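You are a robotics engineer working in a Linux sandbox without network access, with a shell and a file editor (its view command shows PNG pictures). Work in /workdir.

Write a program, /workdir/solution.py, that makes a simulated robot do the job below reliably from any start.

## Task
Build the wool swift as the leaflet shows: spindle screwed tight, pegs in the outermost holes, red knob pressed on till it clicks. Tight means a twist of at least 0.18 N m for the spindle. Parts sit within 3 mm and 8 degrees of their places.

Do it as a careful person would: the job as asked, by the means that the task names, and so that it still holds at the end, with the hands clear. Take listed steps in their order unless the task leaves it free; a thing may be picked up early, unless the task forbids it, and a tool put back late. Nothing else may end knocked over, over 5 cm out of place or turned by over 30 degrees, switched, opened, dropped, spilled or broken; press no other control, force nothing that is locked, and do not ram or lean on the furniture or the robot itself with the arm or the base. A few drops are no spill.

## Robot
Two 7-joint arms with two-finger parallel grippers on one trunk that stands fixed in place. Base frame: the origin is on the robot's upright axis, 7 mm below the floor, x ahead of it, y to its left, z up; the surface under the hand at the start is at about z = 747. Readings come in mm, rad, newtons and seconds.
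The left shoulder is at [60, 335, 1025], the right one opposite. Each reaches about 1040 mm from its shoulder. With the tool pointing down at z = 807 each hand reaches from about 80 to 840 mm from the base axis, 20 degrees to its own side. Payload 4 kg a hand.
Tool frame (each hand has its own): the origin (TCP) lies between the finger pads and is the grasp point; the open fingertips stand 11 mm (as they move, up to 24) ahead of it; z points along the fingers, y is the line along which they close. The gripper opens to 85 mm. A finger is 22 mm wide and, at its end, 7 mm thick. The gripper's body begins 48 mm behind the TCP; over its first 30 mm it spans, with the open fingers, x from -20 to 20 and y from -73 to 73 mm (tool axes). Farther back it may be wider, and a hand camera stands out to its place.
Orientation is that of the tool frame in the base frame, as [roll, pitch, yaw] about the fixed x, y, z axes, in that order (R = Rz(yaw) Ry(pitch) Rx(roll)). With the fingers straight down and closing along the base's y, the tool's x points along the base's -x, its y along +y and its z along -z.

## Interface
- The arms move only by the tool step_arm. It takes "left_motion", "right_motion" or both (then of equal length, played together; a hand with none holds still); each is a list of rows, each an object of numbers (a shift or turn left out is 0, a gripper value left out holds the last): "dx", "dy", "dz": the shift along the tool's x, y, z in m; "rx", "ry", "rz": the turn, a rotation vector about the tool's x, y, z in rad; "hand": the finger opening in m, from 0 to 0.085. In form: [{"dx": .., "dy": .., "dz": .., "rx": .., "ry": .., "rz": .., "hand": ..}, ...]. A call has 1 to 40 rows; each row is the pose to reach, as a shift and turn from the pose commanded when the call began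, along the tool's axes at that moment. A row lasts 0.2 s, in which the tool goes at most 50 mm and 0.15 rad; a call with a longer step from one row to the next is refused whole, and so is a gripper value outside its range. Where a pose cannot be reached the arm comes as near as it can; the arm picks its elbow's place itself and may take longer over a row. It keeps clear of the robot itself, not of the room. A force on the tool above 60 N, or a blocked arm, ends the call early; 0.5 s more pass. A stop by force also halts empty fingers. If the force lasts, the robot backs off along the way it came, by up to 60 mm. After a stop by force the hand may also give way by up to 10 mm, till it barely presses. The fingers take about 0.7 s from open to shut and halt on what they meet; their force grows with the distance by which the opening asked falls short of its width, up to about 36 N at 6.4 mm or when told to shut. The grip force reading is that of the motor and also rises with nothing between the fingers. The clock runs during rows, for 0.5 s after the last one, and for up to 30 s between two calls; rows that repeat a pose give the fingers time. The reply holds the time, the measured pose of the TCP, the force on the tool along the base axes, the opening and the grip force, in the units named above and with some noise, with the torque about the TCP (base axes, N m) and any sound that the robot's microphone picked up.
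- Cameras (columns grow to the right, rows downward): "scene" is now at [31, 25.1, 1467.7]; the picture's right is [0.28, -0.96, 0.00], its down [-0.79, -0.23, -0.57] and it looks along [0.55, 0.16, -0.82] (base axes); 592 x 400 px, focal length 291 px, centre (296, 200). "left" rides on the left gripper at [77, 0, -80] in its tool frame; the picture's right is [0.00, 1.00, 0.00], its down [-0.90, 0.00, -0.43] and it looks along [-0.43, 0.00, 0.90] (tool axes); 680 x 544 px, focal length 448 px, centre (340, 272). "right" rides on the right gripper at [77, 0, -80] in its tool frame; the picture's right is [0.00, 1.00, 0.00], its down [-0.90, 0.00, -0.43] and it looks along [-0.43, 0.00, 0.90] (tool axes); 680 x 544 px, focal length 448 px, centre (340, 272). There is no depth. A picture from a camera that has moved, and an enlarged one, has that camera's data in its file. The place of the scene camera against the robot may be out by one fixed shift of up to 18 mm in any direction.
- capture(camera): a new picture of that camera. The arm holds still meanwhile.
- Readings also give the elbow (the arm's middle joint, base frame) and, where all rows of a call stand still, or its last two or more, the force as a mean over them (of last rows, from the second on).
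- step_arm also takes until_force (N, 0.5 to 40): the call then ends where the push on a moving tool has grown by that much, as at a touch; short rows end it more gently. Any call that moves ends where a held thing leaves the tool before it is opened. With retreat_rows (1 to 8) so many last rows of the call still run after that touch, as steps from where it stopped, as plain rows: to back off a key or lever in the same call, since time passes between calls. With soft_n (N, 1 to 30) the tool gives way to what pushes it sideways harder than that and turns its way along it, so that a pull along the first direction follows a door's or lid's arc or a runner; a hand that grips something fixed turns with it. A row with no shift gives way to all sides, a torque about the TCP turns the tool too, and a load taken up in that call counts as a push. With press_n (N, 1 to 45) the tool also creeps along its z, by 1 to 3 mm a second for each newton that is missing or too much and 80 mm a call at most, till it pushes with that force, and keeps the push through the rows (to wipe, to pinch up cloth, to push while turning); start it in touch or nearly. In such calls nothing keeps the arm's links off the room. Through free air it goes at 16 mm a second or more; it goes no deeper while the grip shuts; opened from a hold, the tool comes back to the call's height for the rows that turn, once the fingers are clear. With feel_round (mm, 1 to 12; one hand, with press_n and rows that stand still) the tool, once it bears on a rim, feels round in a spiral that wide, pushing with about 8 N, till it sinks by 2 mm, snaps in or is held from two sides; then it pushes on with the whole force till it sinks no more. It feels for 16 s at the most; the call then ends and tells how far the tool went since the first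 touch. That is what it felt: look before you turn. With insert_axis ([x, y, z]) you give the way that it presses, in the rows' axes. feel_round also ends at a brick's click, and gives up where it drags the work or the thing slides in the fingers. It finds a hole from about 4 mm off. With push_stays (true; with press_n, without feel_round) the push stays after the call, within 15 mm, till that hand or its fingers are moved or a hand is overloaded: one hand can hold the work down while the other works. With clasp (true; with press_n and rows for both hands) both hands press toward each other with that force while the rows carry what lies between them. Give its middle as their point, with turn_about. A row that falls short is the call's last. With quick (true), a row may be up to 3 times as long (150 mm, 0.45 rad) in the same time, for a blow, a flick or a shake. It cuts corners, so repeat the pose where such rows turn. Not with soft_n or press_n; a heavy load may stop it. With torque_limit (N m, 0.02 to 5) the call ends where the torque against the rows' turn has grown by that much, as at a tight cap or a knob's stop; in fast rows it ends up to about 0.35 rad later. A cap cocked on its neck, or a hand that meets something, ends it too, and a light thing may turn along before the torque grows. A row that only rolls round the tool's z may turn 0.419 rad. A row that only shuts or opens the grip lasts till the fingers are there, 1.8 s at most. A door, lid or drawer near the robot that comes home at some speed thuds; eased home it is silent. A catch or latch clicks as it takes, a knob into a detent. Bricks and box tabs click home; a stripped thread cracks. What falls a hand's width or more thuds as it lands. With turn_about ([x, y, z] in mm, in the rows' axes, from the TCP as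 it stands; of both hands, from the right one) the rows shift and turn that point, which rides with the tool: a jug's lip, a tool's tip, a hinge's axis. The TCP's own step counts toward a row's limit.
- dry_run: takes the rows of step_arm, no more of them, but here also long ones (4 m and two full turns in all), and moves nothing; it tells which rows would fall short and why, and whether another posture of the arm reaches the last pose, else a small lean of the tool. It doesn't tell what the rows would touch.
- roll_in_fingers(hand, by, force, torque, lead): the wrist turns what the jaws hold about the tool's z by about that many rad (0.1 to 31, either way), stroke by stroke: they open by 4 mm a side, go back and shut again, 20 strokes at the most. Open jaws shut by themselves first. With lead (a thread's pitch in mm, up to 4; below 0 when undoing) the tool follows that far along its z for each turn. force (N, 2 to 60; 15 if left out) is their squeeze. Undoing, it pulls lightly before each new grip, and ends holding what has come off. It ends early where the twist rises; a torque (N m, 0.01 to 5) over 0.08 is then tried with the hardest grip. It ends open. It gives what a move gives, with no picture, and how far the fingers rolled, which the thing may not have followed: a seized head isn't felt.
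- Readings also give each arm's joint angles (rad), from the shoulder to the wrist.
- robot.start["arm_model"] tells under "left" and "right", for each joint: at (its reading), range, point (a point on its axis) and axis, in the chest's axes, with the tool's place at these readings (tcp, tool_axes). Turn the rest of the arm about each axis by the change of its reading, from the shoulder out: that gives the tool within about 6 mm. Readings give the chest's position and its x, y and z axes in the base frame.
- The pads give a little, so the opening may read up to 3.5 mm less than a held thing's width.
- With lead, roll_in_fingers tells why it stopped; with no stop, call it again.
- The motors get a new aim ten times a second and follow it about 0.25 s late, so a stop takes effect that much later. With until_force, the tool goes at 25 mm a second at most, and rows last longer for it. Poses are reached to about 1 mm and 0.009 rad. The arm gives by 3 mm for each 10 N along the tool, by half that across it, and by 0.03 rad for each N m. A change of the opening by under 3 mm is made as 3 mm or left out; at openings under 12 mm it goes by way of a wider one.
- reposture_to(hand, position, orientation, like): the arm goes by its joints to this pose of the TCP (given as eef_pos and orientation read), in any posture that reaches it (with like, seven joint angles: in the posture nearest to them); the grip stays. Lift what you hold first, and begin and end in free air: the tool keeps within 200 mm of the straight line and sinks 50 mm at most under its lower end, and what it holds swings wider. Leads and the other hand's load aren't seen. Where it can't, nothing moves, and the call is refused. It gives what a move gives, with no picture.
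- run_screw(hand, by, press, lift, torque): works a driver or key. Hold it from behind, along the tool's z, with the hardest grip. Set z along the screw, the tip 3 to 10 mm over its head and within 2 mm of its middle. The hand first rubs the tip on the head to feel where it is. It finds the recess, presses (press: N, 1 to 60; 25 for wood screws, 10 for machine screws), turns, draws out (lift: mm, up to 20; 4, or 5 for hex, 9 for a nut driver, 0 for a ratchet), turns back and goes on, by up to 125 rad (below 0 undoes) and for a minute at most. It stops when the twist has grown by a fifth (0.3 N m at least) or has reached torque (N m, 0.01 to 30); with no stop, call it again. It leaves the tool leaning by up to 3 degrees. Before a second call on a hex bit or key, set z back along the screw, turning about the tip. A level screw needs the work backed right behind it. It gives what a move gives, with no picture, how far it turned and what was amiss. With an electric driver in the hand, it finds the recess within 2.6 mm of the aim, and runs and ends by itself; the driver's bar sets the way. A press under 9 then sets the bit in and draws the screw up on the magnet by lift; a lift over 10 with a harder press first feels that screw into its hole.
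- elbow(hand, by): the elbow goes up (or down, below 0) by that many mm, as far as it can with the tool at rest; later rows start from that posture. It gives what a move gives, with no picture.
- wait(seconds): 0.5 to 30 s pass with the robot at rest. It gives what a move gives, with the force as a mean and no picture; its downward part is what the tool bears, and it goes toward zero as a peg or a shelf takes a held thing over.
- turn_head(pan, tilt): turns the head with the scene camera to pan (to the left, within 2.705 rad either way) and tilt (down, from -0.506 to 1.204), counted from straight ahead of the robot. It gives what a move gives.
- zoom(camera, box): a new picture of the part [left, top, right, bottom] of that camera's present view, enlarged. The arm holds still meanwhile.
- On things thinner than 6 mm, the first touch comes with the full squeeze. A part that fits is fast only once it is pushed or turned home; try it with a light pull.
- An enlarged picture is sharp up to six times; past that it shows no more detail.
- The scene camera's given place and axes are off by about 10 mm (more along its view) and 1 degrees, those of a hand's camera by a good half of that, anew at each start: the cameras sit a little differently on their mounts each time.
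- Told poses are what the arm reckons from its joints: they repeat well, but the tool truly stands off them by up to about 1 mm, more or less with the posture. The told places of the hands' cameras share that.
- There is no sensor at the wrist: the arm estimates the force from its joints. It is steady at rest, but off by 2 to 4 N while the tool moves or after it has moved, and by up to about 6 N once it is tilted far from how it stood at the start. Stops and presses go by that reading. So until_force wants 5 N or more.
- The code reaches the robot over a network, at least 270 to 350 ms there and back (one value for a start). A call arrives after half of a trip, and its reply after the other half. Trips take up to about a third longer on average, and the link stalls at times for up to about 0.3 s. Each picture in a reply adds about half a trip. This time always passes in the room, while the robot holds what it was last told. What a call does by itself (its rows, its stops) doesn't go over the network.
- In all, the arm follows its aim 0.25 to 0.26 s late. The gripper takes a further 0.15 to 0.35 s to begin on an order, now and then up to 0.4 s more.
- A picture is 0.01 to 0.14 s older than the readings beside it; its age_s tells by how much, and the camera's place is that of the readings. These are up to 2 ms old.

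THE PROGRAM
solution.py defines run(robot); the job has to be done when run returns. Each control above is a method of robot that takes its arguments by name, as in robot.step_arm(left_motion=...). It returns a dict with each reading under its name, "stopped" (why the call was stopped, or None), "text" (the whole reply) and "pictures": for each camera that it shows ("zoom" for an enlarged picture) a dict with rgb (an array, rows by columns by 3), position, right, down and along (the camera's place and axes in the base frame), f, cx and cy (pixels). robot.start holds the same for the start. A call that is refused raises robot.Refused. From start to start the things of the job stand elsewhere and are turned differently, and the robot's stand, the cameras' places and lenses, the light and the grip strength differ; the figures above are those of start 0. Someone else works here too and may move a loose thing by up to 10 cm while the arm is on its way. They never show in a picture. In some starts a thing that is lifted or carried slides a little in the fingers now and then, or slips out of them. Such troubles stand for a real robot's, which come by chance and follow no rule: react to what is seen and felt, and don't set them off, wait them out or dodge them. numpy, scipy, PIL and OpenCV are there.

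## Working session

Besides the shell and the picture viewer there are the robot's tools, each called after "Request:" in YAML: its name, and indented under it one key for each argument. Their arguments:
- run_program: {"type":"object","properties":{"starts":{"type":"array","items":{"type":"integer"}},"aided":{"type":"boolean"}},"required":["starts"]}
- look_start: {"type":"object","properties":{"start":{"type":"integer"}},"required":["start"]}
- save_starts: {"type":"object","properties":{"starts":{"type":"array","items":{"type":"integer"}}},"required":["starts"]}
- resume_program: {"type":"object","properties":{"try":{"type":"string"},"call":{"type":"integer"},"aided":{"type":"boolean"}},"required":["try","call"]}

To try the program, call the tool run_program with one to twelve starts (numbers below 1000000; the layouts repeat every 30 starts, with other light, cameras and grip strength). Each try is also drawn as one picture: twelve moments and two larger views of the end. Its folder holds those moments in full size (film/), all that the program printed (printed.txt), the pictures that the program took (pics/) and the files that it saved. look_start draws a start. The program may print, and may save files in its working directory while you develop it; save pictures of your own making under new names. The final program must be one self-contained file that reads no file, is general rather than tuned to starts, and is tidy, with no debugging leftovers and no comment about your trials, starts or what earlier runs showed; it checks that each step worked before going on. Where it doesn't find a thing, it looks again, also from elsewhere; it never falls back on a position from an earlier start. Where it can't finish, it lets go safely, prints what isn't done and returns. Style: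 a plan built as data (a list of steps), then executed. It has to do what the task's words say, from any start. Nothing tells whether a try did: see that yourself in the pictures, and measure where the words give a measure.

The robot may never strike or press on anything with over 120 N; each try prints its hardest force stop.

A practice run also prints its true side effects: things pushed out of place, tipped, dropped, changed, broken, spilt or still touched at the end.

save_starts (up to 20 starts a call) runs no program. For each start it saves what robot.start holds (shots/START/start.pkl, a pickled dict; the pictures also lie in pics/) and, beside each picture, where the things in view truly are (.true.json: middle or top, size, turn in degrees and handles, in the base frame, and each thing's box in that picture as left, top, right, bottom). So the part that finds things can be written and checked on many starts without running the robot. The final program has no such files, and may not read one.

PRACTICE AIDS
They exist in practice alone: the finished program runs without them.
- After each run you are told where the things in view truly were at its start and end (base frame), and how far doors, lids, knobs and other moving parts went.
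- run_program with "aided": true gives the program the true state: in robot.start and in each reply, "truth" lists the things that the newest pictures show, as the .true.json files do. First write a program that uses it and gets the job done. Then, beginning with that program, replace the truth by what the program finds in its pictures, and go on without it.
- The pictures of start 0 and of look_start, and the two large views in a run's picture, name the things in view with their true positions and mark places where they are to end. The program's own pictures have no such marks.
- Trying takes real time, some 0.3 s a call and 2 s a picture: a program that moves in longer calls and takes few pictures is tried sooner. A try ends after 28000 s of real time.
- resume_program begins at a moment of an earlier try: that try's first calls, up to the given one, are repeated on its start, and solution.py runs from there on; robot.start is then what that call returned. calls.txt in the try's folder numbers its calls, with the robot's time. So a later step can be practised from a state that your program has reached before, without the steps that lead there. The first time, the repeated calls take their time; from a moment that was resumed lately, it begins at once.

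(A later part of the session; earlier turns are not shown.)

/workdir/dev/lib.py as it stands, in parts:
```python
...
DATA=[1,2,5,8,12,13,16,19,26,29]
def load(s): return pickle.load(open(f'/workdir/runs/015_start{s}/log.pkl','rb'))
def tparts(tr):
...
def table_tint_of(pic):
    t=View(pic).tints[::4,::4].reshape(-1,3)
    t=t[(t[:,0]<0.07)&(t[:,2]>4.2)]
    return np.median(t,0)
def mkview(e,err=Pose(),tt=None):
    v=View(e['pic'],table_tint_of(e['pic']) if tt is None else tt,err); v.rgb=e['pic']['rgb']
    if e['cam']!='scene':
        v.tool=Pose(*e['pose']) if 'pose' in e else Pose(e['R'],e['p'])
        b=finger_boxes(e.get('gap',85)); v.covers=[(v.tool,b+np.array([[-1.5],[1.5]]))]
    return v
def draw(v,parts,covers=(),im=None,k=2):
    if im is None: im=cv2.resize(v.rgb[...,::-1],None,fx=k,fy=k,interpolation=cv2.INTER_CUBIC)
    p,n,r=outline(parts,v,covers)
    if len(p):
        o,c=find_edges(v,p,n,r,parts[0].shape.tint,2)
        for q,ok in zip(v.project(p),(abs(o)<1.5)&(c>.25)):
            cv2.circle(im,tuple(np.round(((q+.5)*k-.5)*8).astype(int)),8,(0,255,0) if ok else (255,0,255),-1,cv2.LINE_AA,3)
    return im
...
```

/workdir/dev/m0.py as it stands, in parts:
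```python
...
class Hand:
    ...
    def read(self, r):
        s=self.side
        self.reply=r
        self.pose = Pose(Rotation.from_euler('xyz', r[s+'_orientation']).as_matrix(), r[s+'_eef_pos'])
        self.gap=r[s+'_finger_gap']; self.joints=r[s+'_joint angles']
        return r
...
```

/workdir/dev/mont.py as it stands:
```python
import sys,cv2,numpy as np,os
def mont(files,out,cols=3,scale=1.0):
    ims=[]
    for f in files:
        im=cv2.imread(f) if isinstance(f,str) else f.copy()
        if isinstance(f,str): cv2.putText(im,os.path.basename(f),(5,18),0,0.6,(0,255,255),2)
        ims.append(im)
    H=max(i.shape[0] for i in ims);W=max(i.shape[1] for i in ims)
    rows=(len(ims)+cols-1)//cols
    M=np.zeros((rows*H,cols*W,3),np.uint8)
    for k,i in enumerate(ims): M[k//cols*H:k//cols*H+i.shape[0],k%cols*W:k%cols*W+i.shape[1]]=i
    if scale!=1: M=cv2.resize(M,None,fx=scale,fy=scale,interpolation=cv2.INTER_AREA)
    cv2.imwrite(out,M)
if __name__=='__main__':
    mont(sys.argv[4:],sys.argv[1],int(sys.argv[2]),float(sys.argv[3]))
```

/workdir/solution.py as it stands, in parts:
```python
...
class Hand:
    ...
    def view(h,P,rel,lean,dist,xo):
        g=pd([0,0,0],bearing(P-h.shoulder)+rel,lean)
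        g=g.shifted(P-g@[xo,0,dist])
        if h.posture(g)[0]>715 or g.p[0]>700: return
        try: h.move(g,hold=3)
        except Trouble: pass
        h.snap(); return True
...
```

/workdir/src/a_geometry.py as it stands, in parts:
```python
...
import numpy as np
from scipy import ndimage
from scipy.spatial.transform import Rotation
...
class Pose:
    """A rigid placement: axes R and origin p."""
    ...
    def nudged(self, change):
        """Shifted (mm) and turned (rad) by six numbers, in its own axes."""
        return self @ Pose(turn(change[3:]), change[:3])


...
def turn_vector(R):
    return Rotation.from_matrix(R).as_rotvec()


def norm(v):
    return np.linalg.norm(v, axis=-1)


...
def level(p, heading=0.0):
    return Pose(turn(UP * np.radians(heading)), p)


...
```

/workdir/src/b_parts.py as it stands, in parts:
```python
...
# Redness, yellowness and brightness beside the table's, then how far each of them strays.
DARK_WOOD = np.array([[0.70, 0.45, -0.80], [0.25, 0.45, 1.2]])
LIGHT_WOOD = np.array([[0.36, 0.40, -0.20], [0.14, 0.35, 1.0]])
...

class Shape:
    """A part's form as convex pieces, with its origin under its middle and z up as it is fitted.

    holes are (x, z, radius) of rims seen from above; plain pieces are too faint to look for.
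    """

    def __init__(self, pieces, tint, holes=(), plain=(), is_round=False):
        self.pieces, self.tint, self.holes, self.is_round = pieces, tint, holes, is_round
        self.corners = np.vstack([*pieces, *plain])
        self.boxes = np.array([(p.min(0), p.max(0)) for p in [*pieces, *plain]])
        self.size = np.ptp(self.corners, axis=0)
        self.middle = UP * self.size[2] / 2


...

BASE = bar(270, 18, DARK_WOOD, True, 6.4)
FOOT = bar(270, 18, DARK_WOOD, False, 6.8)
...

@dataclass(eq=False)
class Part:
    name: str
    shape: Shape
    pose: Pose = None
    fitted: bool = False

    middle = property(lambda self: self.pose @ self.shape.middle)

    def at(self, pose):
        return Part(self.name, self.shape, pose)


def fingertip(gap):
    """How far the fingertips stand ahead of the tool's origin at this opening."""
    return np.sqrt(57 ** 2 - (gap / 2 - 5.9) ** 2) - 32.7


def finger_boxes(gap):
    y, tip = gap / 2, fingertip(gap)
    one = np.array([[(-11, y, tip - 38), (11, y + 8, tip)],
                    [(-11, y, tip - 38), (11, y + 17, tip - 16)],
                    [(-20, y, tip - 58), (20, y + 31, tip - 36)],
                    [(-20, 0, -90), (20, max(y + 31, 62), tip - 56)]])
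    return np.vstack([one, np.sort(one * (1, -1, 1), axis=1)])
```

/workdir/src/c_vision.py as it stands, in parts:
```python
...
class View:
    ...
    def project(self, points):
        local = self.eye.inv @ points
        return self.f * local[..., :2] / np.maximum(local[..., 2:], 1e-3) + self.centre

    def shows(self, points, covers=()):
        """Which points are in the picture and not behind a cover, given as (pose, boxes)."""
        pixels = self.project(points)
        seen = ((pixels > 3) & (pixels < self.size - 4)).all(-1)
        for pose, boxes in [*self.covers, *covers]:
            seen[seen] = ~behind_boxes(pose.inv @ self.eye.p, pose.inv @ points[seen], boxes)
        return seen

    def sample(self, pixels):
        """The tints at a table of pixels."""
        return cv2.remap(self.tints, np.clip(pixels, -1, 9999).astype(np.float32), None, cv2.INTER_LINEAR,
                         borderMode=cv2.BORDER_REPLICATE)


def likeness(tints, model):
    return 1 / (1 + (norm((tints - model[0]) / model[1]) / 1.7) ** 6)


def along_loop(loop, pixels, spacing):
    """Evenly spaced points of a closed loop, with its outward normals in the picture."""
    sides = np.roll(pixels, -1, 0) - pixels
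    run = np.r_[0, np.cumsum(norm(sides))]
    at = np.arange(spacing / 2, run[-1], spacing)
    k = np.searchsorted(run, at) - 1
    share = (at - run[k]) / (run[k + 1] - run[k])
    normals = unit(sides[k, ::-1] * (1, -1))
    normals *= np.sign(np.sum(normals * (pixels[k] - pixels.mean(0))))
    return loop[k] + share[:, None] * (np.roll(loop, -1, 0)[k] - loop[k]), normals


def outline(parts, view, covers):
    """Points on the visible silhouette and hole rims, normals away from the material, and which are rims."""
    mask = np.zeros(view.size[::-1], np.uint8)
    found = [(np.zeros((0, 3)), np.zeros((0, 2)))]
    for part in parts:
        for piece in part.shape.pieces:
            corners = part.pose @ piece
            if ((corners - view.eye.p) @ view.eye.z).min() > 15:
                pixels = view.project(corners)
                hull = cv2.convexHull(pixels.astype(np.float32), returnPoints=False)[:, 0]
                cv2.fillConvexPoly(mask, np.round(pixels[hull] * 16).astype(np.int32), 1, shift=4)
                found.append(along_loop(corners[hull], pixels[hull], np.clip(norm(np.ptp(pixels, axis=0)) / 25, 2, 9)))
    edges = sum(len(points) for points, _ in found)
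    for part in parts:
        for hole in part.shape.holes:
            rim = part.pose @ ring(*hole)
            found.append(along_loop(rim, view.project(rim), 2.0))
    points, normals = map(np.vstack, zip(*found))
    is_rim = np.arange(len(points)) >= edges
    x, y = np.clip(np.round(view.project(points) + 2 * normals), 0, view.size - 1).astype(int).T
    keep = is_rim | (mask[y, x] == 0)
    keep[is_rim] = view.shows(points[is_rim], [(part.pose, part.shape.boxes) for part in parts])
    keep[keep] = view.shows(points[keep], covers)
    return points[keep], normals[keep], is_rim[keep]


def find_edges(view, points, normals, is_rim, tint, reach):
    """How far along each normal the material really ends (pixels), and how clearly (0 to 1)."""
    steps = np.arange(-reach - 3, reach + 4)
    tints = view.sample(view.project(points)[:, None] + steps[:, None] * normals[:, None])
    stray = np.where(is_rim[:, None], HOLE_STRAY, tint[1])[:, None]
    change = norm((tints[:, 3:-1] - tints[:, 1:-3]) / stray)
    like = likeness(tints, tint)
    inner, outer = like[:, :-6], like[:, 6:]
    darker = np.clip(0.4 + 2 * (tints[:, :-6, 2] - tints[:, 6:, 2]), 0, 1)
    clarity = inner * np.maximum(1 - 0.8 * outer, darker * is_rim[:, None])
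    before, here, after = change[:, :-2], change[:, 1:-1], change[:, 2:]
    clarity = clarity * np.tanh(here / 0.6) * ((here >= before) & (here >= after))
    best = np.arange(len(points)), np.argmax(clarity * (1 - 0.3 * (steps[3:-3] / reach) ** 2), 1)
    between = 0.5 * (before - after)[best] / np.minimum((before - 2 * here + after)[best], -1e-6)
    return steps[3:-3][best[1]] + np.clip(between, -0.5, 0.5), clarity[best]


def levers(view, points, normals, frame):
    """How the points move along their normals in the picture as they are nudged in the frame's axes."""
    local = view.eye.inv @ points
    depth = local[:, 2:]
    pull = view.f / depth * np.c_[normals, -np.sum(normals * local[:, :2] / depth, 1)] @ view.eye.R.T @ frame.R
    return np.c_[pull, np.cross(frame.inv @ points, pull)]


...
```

View /workdir/tmp/m.png

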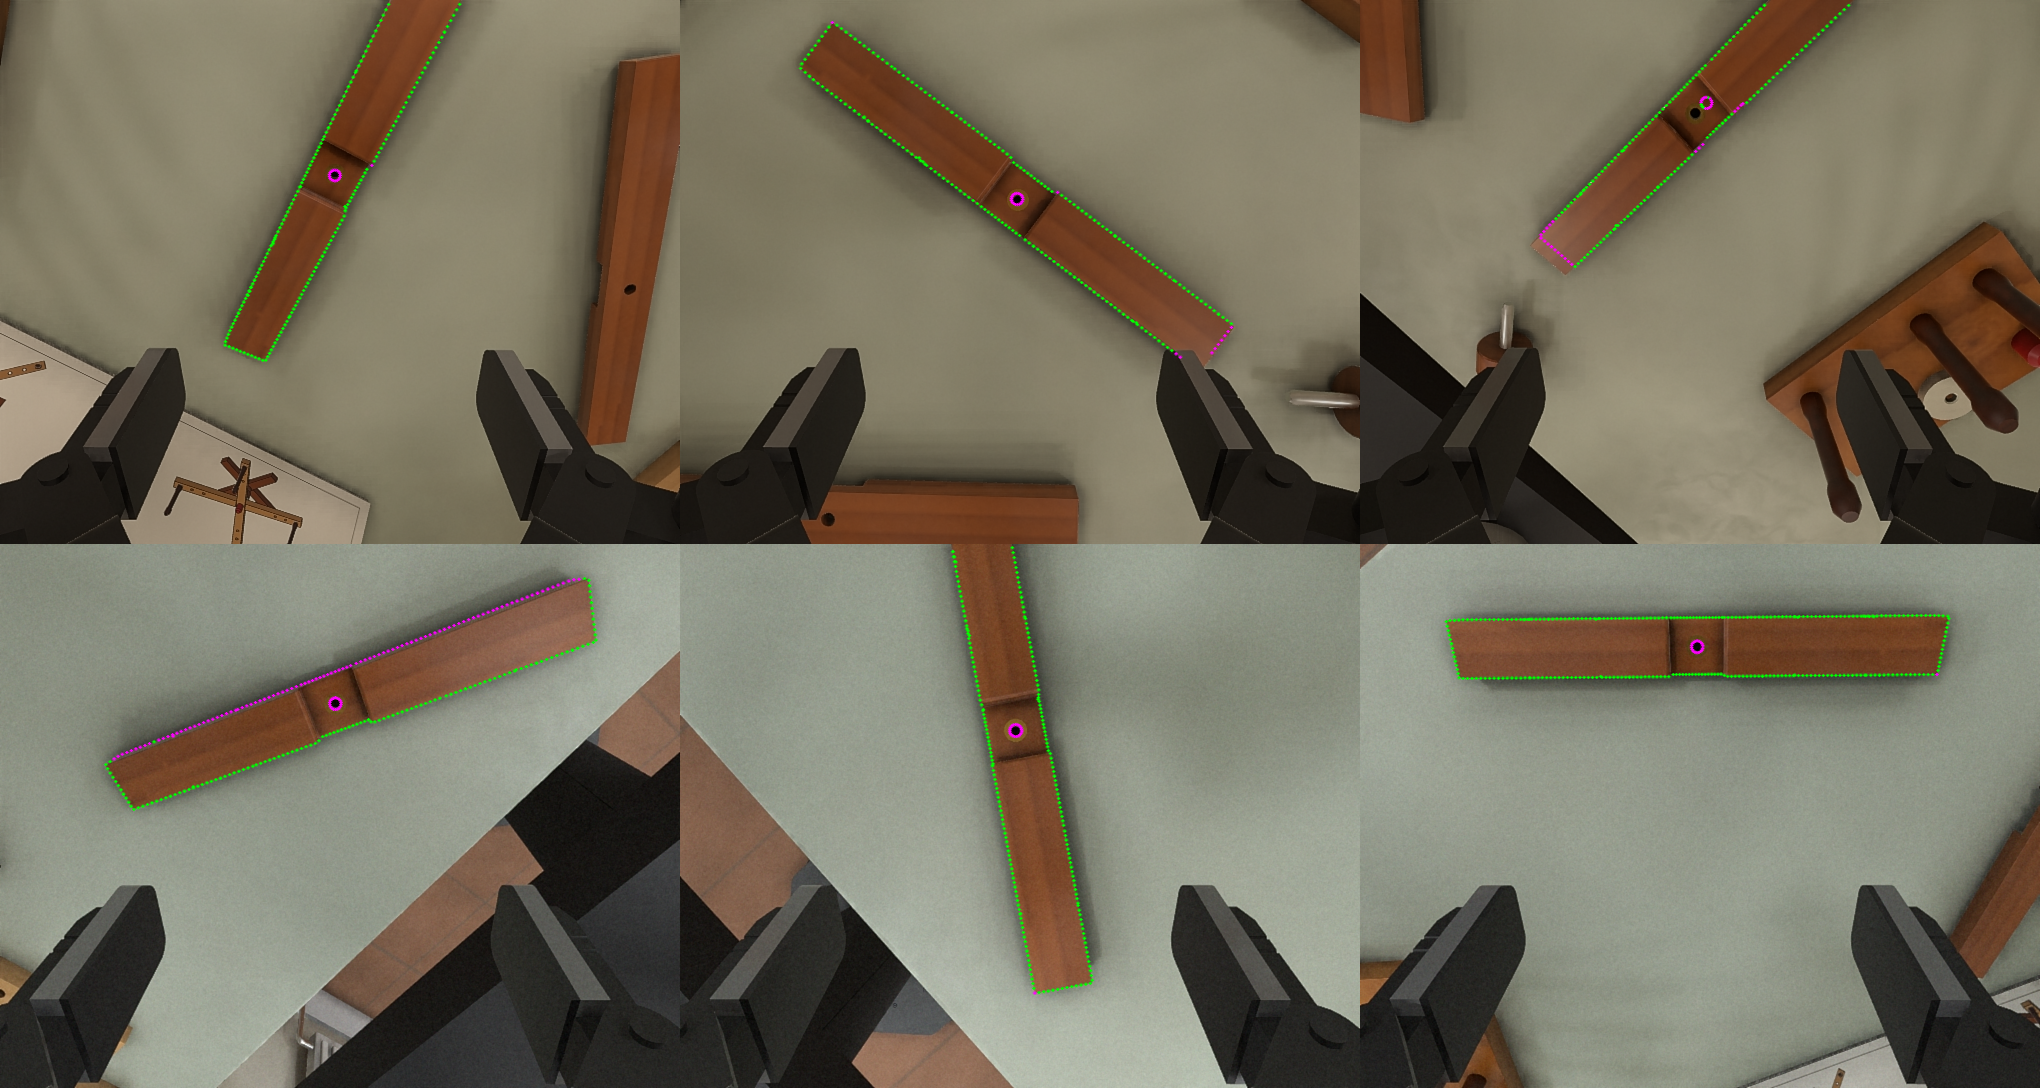

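```bash
cd /workdir && cat > dev/t3.py <<'E'
from lib import *
S={};TT=[]
for s in DATA:
    L=load(s); P=tparts(L[0]['truth0'])
    for cam in ('left','right'):
        E=[e for e in L[6:] if e['cam']==cam]
        n=[i for i,e in enumerate(E) if e['gap']<60][0]-1
        V=[mkview(e) for e in E[:n]]
        m=fit([P['base']],V,[.3,.3,.3,0,0,.3],reach=30,mount_slack=np.array([5,5,5,.6,.6,.6]))
        tt=np.array([table_tint_of(e['pic']) for e in E]); TT.append(np.r_[tt.mean(0),tt.std(0)])
        for e in E:
            v=mkview(e,m.mount_error,np.median(tt,0))
            for k,p in P.items():
                cov=[(q.pose,q.shape.boxes+np.array([[-2],[2]])) for q in P.values() if q is not p]
                pts,nr,r=outline([p],v,cov)
                if (~r).sum()<5: continue
                px=v.project(pts[~r])
                S.setdefault(k.rstrip('0123'),[]).append(v.sample((px-6*nr[~r])[:,None])[:,0])
                if k in('base','foot','upper','lower'): S.setdefault('table',[]).append(v.sample((px+5*nr[~r])[:,None])[:,0])
print(np.array(TT).T)
for k,a in S.items():
    a=np.vstack(a); print(k,len(a),*np.percentile(a,[1,5,25,50,75,95,99],axis=0).T)
L=load(5); e=L[7]; im=e['pic']['rgb'][320:544,40:280,::-1]; L=load(12); e=L[7]; im2=e['pic']['rgb'][320:544,400:640,::-1]
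g=lambda im:cv2.resize((255*(im/255)**.6).astype(np.uint8),None,fx=3,fy=3,interpolation=cv2.INTER_CUBIC)
mont([g(im),g(im2)],'/workdir/tmp/m.png',2)
E
python dev/t3.py
```

```text
bash:  2863 Killed                     python dev/t3.py
```

View /workdir/tmp/m.png

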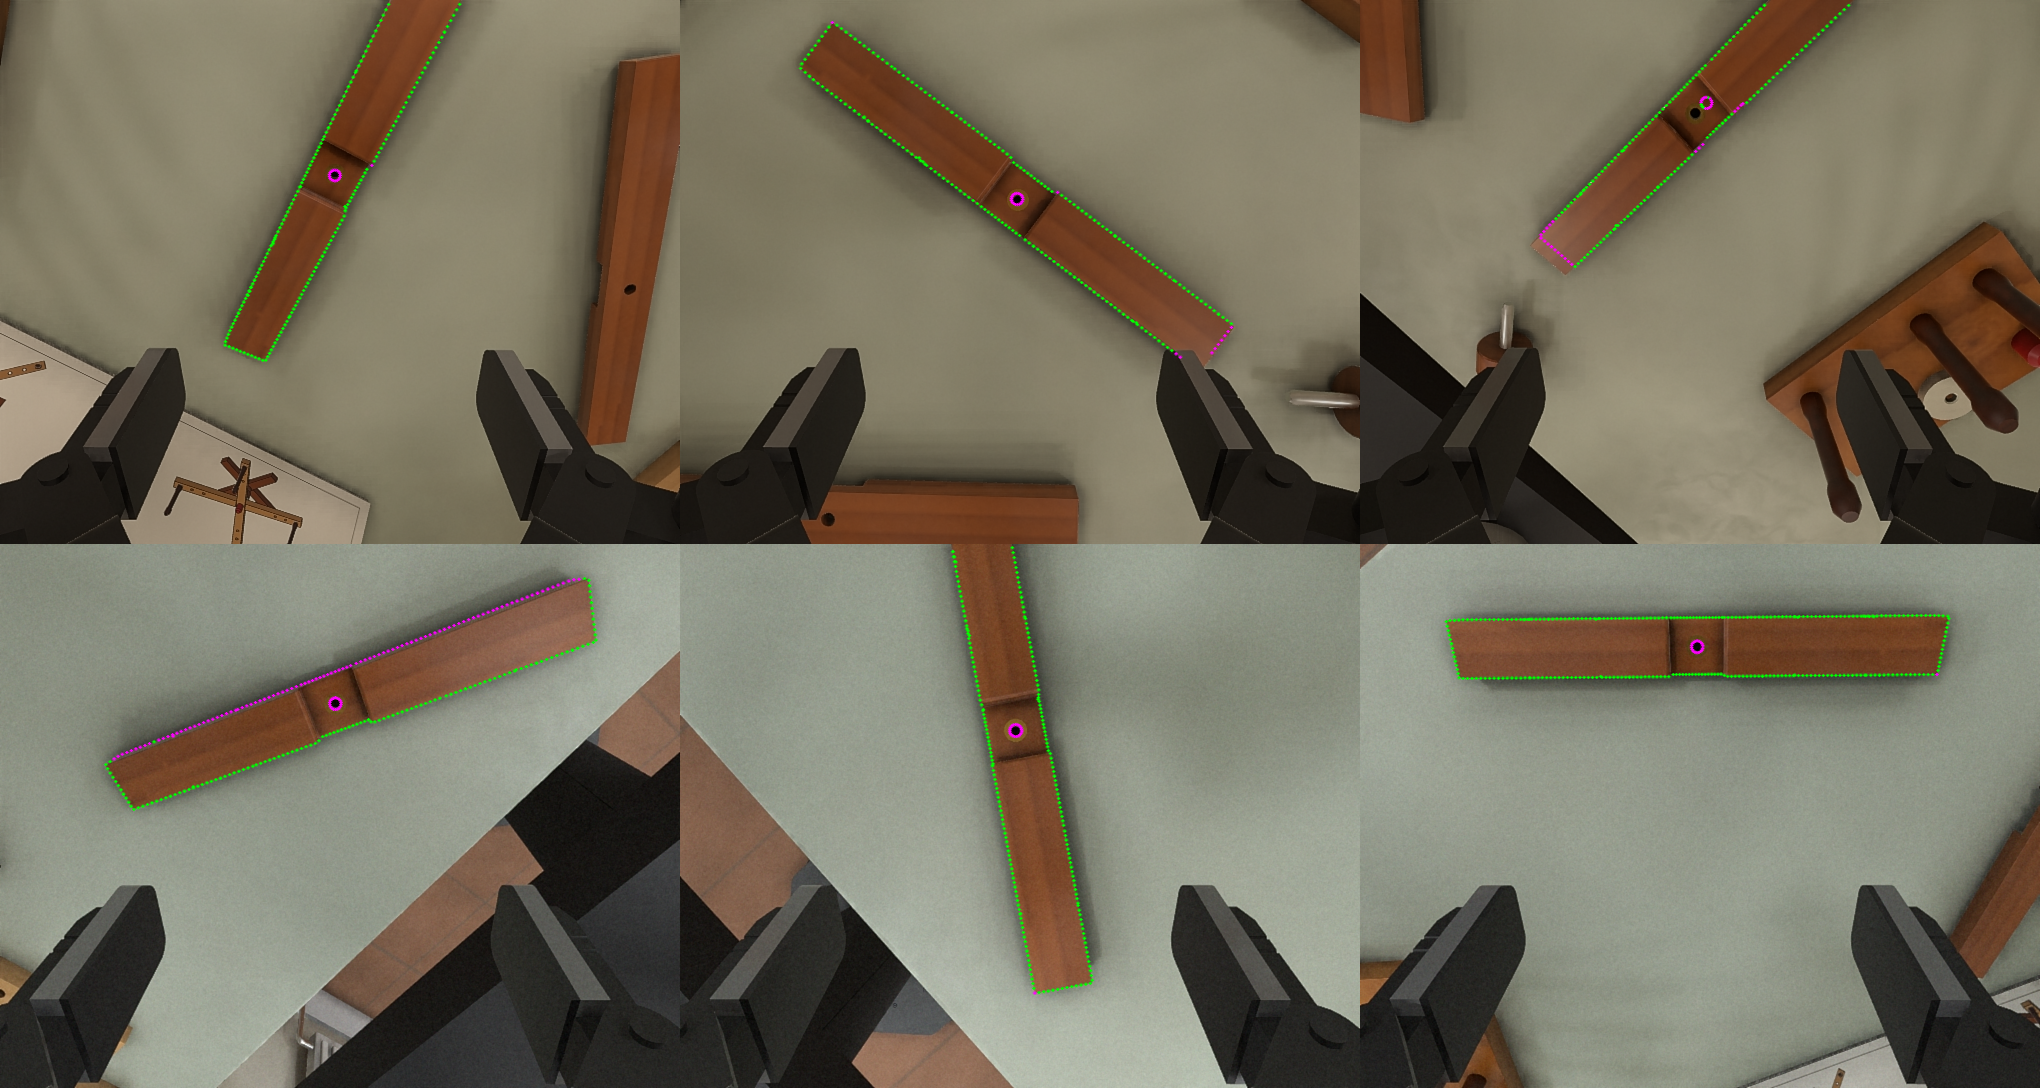

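```bash
cd /workdir && python - <<'E'
s=open('src/c_vision.py').read()
s=s.replace("""            found.append(along_loop(rim, view.project(rim), 2.0))""","""            if view.faces(rim):
                found.append(along_loop(rim, view.project(rim), 2.0))""")
s=s.replace("if ((corners - view.eye.p) @ view.eye.z).min() > 15:","if view.faces(corners):")
s=s.replace("""    def shows(self""","""    def faces(self, points):
        return ((points - self.eye.p) @ self.eye.z).min() > 15

    def shows(self""")
open('src/c_vision.py','w').write(s)
E
python dev/t3.py
```

```text
[[ 0.01  0.04  0.04  0.03 -0.02 -0.04  0.05  0.06  0.03  0.06  0.03  0.02  0.04  0.04 -0.01  0.04  0.02  0.03  0.01  0.01]
 [ 0.2   0.22  0.16  0.17  0.11  0.09  0.19  0.18  0.18  0.19  0.15  0.09  0.2   0.2   0.13  0.18  0.16  0.15  0.17  0.14]
 [ 5.01  5.06  5.1   5.01  4.94  5.03  4.84  5.08  5.02  5.04  5.02  5.06  5.03  5.08  5.05  5.09  5.04  5.04  5.02  5.05]
 [ 0.    0.    0.    0.    0.    0.    0.    0.    0.    0.    0.    0.    0.    0.    0.    0.    0.    0.    0.    0.  ]
 [ 0.01  0.01  0.01  0.01  0.01  0.    0.01  0.    0.01  0.    0.01  0.    0.02  0.01  0.01  0.01  0.01  0.    0.01  0.01]
 [ 0.08  0.06  0.06  0.05  0.09  0.05  0.06  0.03  0.06  0.05  0.1   0.03  0.07  0.08  0.08  0.03  0.06  0.04  0.06  0.02]]
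base 24542 [0.16 0.25 0.4  0.49 0.51 0.55 0.57] [0.02 0.09 0.21 0.31 0.37 0.45 0.52] [-1.22 -1.05 -0.75 -0.65 -0.57 -0.31 -0.07]
table 48638 [-0.01 -0.    0.01  0.02  0.04  0.06  0.12] [-0.02 -0.01  0.    0.02  0.04  0.07  0.1 ] [-1.14 -0.96 -0.65 -0.42 -0.25 -0.05  0.06]
foot 12315 [0.07 0.18 0.35 0.45 0.5  0.53 0.55] [0.02 0.08 0.19 0.28 0.35 0.42 0.46] [-1.3  -1.07 -0.82 -0.67 -0.56 -0.35 -0.13]
lower 6721 [0.15 0.2  0.25 0.26 0.28 0.3  0.32] [0.07 0.18 0.24 0.27 0.3  0.32 0.34] [-0.89 -0.73 -0.44 -0.29 -0.19 -0.08  0.07]
block 3847 [0.19 0.25 0.37 0.4  0.45 0.49 0.5 ] [0.07 0.15 0.3  0.38 0.44 0.49 0.53] [-1.18 -1.03 -0.77 -0.58 -0.42 -0.22  0.04]
washer 1117 [0.02 0.03 0.04 0.04 0.05 0.06 0.06] [-0.04 -0.02 -0.01 -0.    0.01  0.02  0.02] [0.05 0.07 0.13 0.18 0.23 0.33 0.4 ]
peg 17759 [0.14 0.21 0.32 0.41 0.55 0.62 0.65] [-0.03  0.03  0.08  0.14  0.42  0.68  0.78] [-1.66 -1.52 -1.3  -1.14 -0.99 -0.73 -0.45]
upper 5060 [0.18 0.22 0.25 0.27 0.28 0.29 0.3 ] [0.12 0.2  0.25 0.28 0.29 0.31 0.33] [-0.75 -0.59 -0.34 -0.25 -0.19 -0.09 -0.03]
knob 2032 [0.69 0.83 1.05 1.13 1.17 1.25 1.35] [-0.14 -0.1  -0.08 -0.06 -0.04  0.01  0.22] [-1.35 -1.03 -0.86 -0.78 -0.71 -0.51 -0.4 ]
spindle 4819 [0.07 0.2  0.37 0.45 0.5  0.54 0.58] [0.02 0.09 0.23 0.32 0.4  1.07 1.33] [-1.44 -1.27 -0.97 -0.79 -0.63 -0.37 -0.16]
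```

View /workdir/tmp/m.png

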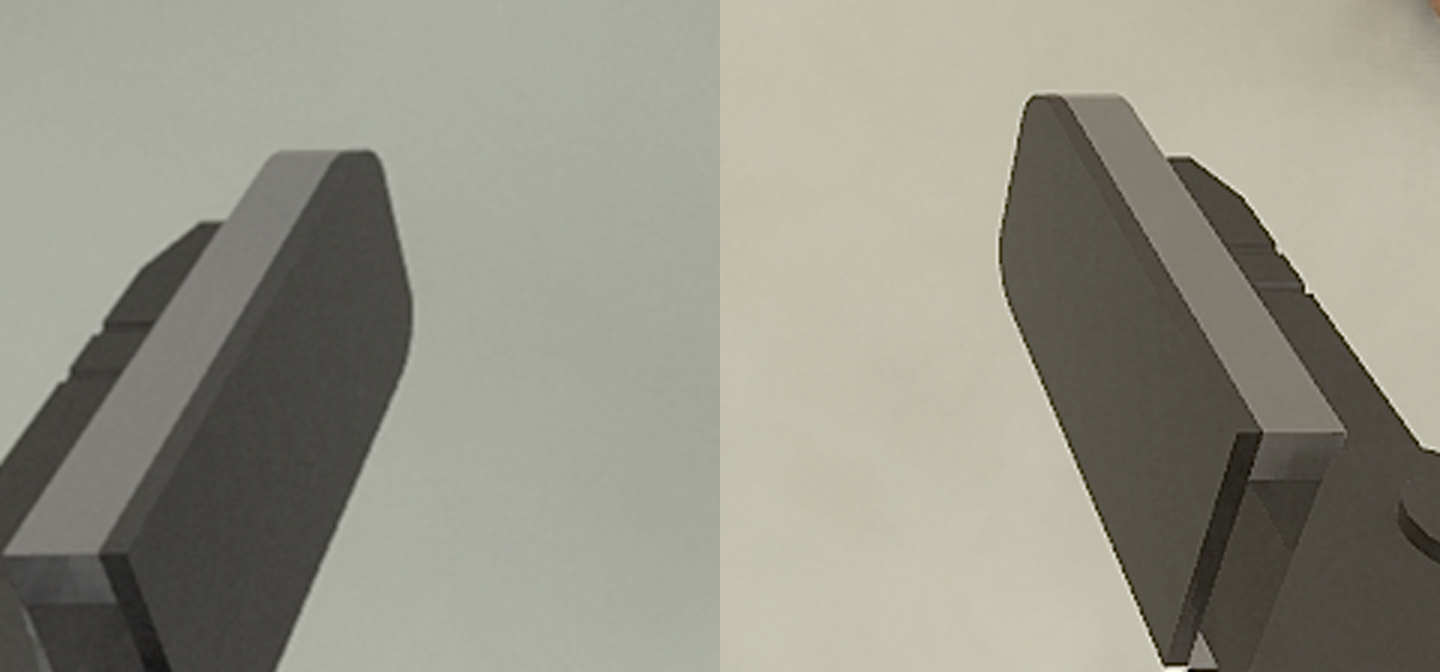

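```bash
cd /workdir && python - <<'E'
import re
s=open('src/b_parts.py').read()
a=s.index('DARK_WOOD ='); b=s.index('\n\nclass Shape')
s=s[:a]+'''DARK_WOOD = np.array([[0.45, 0.28, -0.65], [0.16, 0.35, 1.2]])
LIGHT_WOOD = np.array([[0.27, 0.27, -0.28], [0.08, 0.15, 0.8]])
BLOCK_WOOD = np.array([[0.41, 0.38, -0.55], [0.14, 0.25, 1.2]])
PEG_WOOD = np.array([[0.38, 0.12, -1.25], [0.22, 0.20, 0.4]])
WHITE = np.array([[0.04, 0.00, 0.15], [0.06, 0.10, 0.3]])
RED = np.array([[1.10, -0.06, -0.80], [0.33, 0.25, 1.0]])
BLACK = np.array([[0.02, -0.05, -1.25], [0.20, 0.30, 0.4]])
HOLE_STRAY = np.array([0.15, 0.25, 0.3])
'''+s[b:]
s=s.replace("True, 6.4)","True, 12.0)")
s+='''

def finger_pads(gap):
    tip = fingertip(gap)
    quarter = np.radians(np.linspace(0, 90, 6))
    rim = [(11, tip - 37.5), *zip(8 + 3 * np.cos(quarter), tip - 3 + 3 * np.sin(quarter))]
    pad = np.array([(side * x, gap / 2 + y, z) for x, z in rim for side in (1, -1) for y in (0, 7.5)])
    return Shape([pad, pad * (1, -1, 1)], BLACK)
'''
open('src/b_parts.py','w').write(s)
s=open('src/c_vision.py').read()
a=s.index('def likeness'); b=s.index('def along_loop')
s=s[:a]+'''def unlikeness(tints, model):
    return norm((tints - model[0]) / model[1])


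def likeness(tints, model):
    return 1 / (1 + (unlikeness(tints, model) / 2.1) ** 8)


'''+s[b:]
a=s.index('    like = likeness(tints, tint)'); b=s.index('    before, here, after')
s=s[:a]+'''    inner, outer = tints[:, :-6], tints[:, 6:]
    leaving = np.where(is_rim[:, None], norm((outer - inner) / HOLE_STRAY) + (inner - outer)[..., 2] / HOLE_STRAY[2],
                       unlikeness(outer, tint) - unlikeness(inner, tint))
    clarity = likeness(inner, tint) * np.clip(leaving / 0.7, 0, 1)
'''+s[b:]
a=s.index('@dataclass\nclass Match')
s=s[:a]+'''@dataclass
class Match:
    """Where a frame was seen, which share of how many outline points agree, and how firmly they fix it."""
    pose: Pose
    support: float = 0.0
    count: int = 0
    firmness: np.ndarray = None


def fit(parts, view, frame, slack, covers=(), reach=16):
    """Moves the frame, and the parts with it, till their outline lies on the picture's edges.

    slack tells how far they may be off along and about the frame's axes.
    """
    spread = np.r_[slack[:3], np.radians(slack[3:]), 0.4]
    state = np.zeros(7)
    for reach in [max(3, round(reach * 0.7 ** k)) for k in (0, 0, 1, 2, 3, 4, 6, 8)] + [2]:
        nudge, swell = np.split(state * spread, [6])
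        pose = frame.nudged(nudge)
        points, normals, is_rim = outline([part.at(pose @ frame.inv @ part.pose) for part in parts], view, covers)
        if len(points) < 12:
            return Match(frame)
        offsets, clarity = find_edges(view, points, normals, is_rim, parts[0].shape.tint, reach)
        offsets -= swell
        slopes = np.c_[levers(view, points, normals, pose), np.ones(len(points))]
        step = np.zeros(7)
        for scale in np.maximum(1.0, reach / np.array([1, 1.5, 2, 3])):
            weights = clarity / (1 + ((offsets - slopes @ (step * spread)) / scale) ** 2) ** 2 / max(reach, 3)
            firmness = slopes.T * weights @ slopes
            step = np.linalg.solve(firmness * np.outer(spread, spread) + np.eye(7),
                                   spread * (slopes.T @ (weights * offsets)) - state)
        state += step
    return Match(pose, np.mean((abs(offsets) < 1.5) & (clarity > 0.25)), len(points), firmness[:6, :6])


def camera_errors(sightings, part_pose):
    """How each hand camera really sits on its mount, and where the part seen from many sides really lies.

    sightings are (camera number, the camera's told pose, match, the true pose or None for that part).
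    """
    spread = np.array([5, 5, 5, 0.01, 0.01, 0.01])
    whiteners = []
    for _, _, match, known in sightings:
        wobble = np.repeat([0.15, 0.01] if known else [0.5, 0.003], 3)
        cover = np.linalg.inv(match.firmness + np.diag(0.1 / spread ** 2)) + np.diag(wobble ** 2)
        whiteners.append(np.linalg.cholesky(np.linalg.inv(cover)).T)

    def unpack(x):
        return [Pose().nudged(x[k:k + 6] * spread) for k in (0, 6)], part_pose @ level(x[12:15], x[15])

    def misfit(x):
        errors, part = unpack(x)
        misses = [x[:12]]
        for (camera, told, match, known), whitener in zip(sightings, whiteners):
            miss = match.pose.inv @ told @ errors[camera].inv @ told.inv @ (known or part)
            misses.append(whitener @ np.r_[miss.p, turn_vector(miss.R)])
        return np.concatenate(misses)

    return unpack(optimize.least_squares(misfit, np.zeros(16), loss="soft_l1", f_scale=2).x)
'''
open('src/c_vision.py','w').write(s)
s=open('src/a_geometry.py').read().replace('import ndimage','import ndimage, optimize'); open('src/a_geometry.py','w').write(s)
E
cat > dev/t1.py <<'E'
from lib import *
CAL={}
D=[]
for s in DATA:
    L=load(s); P=tparts(L[0]['truth0']); S=[];F=[]
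    for c,cam in enumerate(('left','right')):
        E=[e for e in L[6:] if e['cam']==cam]
        n=[i for i,e in enumerate(E) if e['gap']<60][0]-1
        for e in E[:n]:
            v=mkview(e)
            m=fit([P['base']],v,P['base'].pose,[10,10,10,.7,.7,3],reach=30)
            S.append((c,v.told,m,None))
            v.covers=[]
            m=fit([Part('',finger_pads(e['gap']),v.tool)],v,v.tool,[5,5,5,.6,.6,.6],reach=40)
            F.append((c,v.told,m,v.tool))
    er0,p0=camera_errors(S,P['base'].pose)
    er,p=camera_errors(S+[f for f in F if f[2].support>.3],P['base'].pose)
    print(s,np.array([x[2].support for x in S]),np.array([x[2].support for x in F]),p0.p-P['base'].pose.p,p.p-P['base'].pose.p)
    print('   base res',*[(t@er[c]@t.inv@m.pose).p-p.p for c,t,m,k in S][:8])
    D+=[(k.inv@t@er0[c]@t.inv@m.pose).p for c,t,m,k in F if m.support>.3]
    for c,cam in enumerate(('left','right')): CAL[s,cam]=(er[c].R,er[c].p)
print('pads',np.median(D,0),np.std(D,0))
pickle.dump(CAL,open('/workdir/tmp/cal.pkl','wb'))
E
python dev/t1.py
```

```text
1 [0.97 1.   1.   0.93 0.96 0.99 0.93] [0.47 0.45 0.44 0.47 0.45 0.41 0.38] [ 0.24 -0.02  0.75] [ 0.45 -0.04 -0.51]
   base res [0.32 0.01 0.07] [ 0.11 -0.13  0.42] [-0.05 -0.13  0.96] [-0.83  0.74 -4.  ] [ 1.03  0.23 -0.78] [-0.43  0.34 -1.57] [-0.06 -0.58  0.27]
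2 [0.96 0.93 1.   0.84 1.   0.99 1.   1.  ] [0.54 0.53 0.54 0.52 0.44 0.48 0.44 0.47] [0.69 0.22 2.1 ] [0.93 0.27 2.81]
   base res [ 0.45 -0.38 -1.61] [0.46 0.45 2.39] [-0.23  0.65  0.23] [1.68 1.82 1.37] [-0.68  1.13 -5.37] [ 0.16  0.43 -3.8 ] [-0.03 -0.96 -3.68] [-0.75 -0.99 -2.5 ]
5 [1.   0.93 1.   0.86 0.87 1.   1.   0.8 ] [0.56 0.56 0.47 0.48 0.46 0.51 0.49 0.52] [ 0.57 -0.13  3.04] [ 0.66 -0.03  6.35]
   base res [ 0.11 -0.24 -1.15] [-0.07  0.15  1.19] [ 0.24  0.12 -1.8 ] [ 3.68  1.21 -1.22] [ 0.05 -1.67 -0.09] [-0.35  0.69 -0.17] [-2.01  1.36 -1.41] [ -5.78 -18.73 -21.13]
8 [1.   0.99 1.   0.58 1.   1.   0.92] [0.46 0.32 0.49 0.51 0.54 0.56 0.6 ] [0.46 0.53 0.59] [0.48 0.5  2.81]
   base res [ 0.63  0.09 -4.86] [ 0.22 -0.27 -3.35] [-1.32 -0.33 -3.59] [ 0.29 -0.47  2.29] [ 0.11 -1.16  2.  ] [0.2  0.87 0.18] [2.67 1.9  0.86]
12 [1.   0.94 1.   0.86 0.9  0.99 1.  ] [0.47 0.46 0.44 0.5  0.52 0.44 0.45] [0.35 0.12 0.87] [ 0.44  0.13 -0.64]
   base res [ 0.11  0.35 -1.52] [ 0.25 -0.5   0.71] [-0.22  0.07 -0.15] [-0.9   0.64  0.03] [-0.57  1.21 -4.12] [0.96 0.21 0.04] [ 0.18 -0.37  0.33]
13 [1.   0.96 0.99 0.86 0.92 0.99 1.  ] [0.42 0.53 0.53 0.51 0.51 0.56 0.54] [-0.35  0.34  1.51] [-0.19  0.5   4.12]
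   base res [ 0.25 -0.12 -1.17] [-0.79 -0.64  0.42] [ 0.44 -0.22  0.44] [ 1.18  1.67 -1.01] [ 0.01  0.17 -2.6 ] [-0.62  0.75  0.85] [-1.06  0.19  0.83]
16 [0.88 1.   0.99 0.77 1.  ] [0.48 0.54 0.54 0.55 0.45] [-0.63  0.71  6.81] [0.15 1.03 3.4 ]
   base res [-0.39 -1.82  0.8 ] [1.16 0.36 1.37] [-0.14  1.08 -0.17] [-17.04  -3.42 -14.41] [ 1.24  0.26 -4.51]
19 [0.95 0.94 1.   1.   0.94 1.   0.78] [0.56 0.45 0.45 0.43 0.33 0.36 0.44] [ 0.55 -0.98  2.7 ] [ 0.91 -0.98  1.26]
   base res [-1.18 -0.73  1.17] [0.3  0.78 5.96] [0.05 2.84 1.73] [ 0.24  0.09 -2.55] [ 1.26 -0.42 -1.49] [-0.16 -0.64 -3.06] [ -5.24 -22.04 -19.28]
26 [0.91 0.99 1.   0.87 0.88 0.9  0.86 0.94] [0.23 0.48 0.55 0.43 0.48 0.55 0.53 0.55] [0.73 1.21 1.76] [0.31 1.37 3.41]
   base res [ 0.32 -0.14 -0.19] [ 0.13 -0.08 -1.05] [ 0.06 -0.72 -0.92] [ 5.64 -0.7   2.32] [ -6.15   2.13 -12.32] [0.11 0.99 3.06] [ 2.36 -1.48 -5.64] [-0.88  2.83  0.8 ]
29 [0.82 1.   1.   0.89 0.89 1.   1.   0.81] [0.5  0.49 0.41 0.4  0.51 0.31 0.43 0.48] [0.8  0.21 2.87] [1.1  0.13 1.4 ]
   base res [ 1.4   0.68 -4.27] [ 0.82 -0.3   0.7 ] [-0.32  0.47 -0.95] [0.67 0.19 0.17] [-1.01 -0.52  0.42] [0.32 0.39 0.09] [-0.85  0.77 -0.37] [ -5.24 -14.88 -12.79]
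pads [-2.77  0.24 -1.33] [3.23 1.66 3.93]
```

```bash
cd /workdir && cat > dev/t2.py <<'E'
from lib import *
ims=[]
for s,cam,i in ((5,'right',3),(2,'right',0),(8,'left',0),(19,'left',1)):
    L=load(s); P=tparts(L[0]['truth0'])
    e=[e for e in L[6:] if e['cam']==cam][i]
    v=mkview(e); print(s,v.f,e['pic']['age_s'])
    m=fit([P['base']],v,P['base'].pose,[10,10,10,.7,.7,3],reach=30)
    im=draw(v,[P['base'].at(m.pose)],k=1)
    p,n,r=outline([P['base'].at(m.pose)],v,()); o,c=find_edges(v,p,n,r,DARK_WOOD,4)
    for q,nn,oo in zip(v.project(p),n,o): cv2.line(im,tuple(q.round().astype(int)),tuple((q+nn*oo*15).round().astype(int)),(255,0,0))
    v.covers=[]
    pads=Part('',finger_pads(e['gap']),v.tool)
    m=fit([pads],v,v.tool,[5,5,5,.6,.6,.6],reach=40)
    ims.append(draw(v,[pads.at(m.pose)],im=im,k=1))
mont(ims,'/workdir/tmp/m.png',2,1)
print([(load(s)[0]['pic']['f'],load(s)[1]['pic']['f']) for s in DATA])
E
python dev/t2.py
```

```text
5 448.3 0.04
2 448.3 0.039
8 448.3 0.106
19 448.3 0.024
[(448.3, 448.3), (448.3, 448.3), (448.3, 448.3), (448.3, 448.3), (448.3, 448.3), (448.3, 448.3), (448.3, 448.3), (448.3, 448.3), (448.3, 448.3), (448.3, 448.3)]
```

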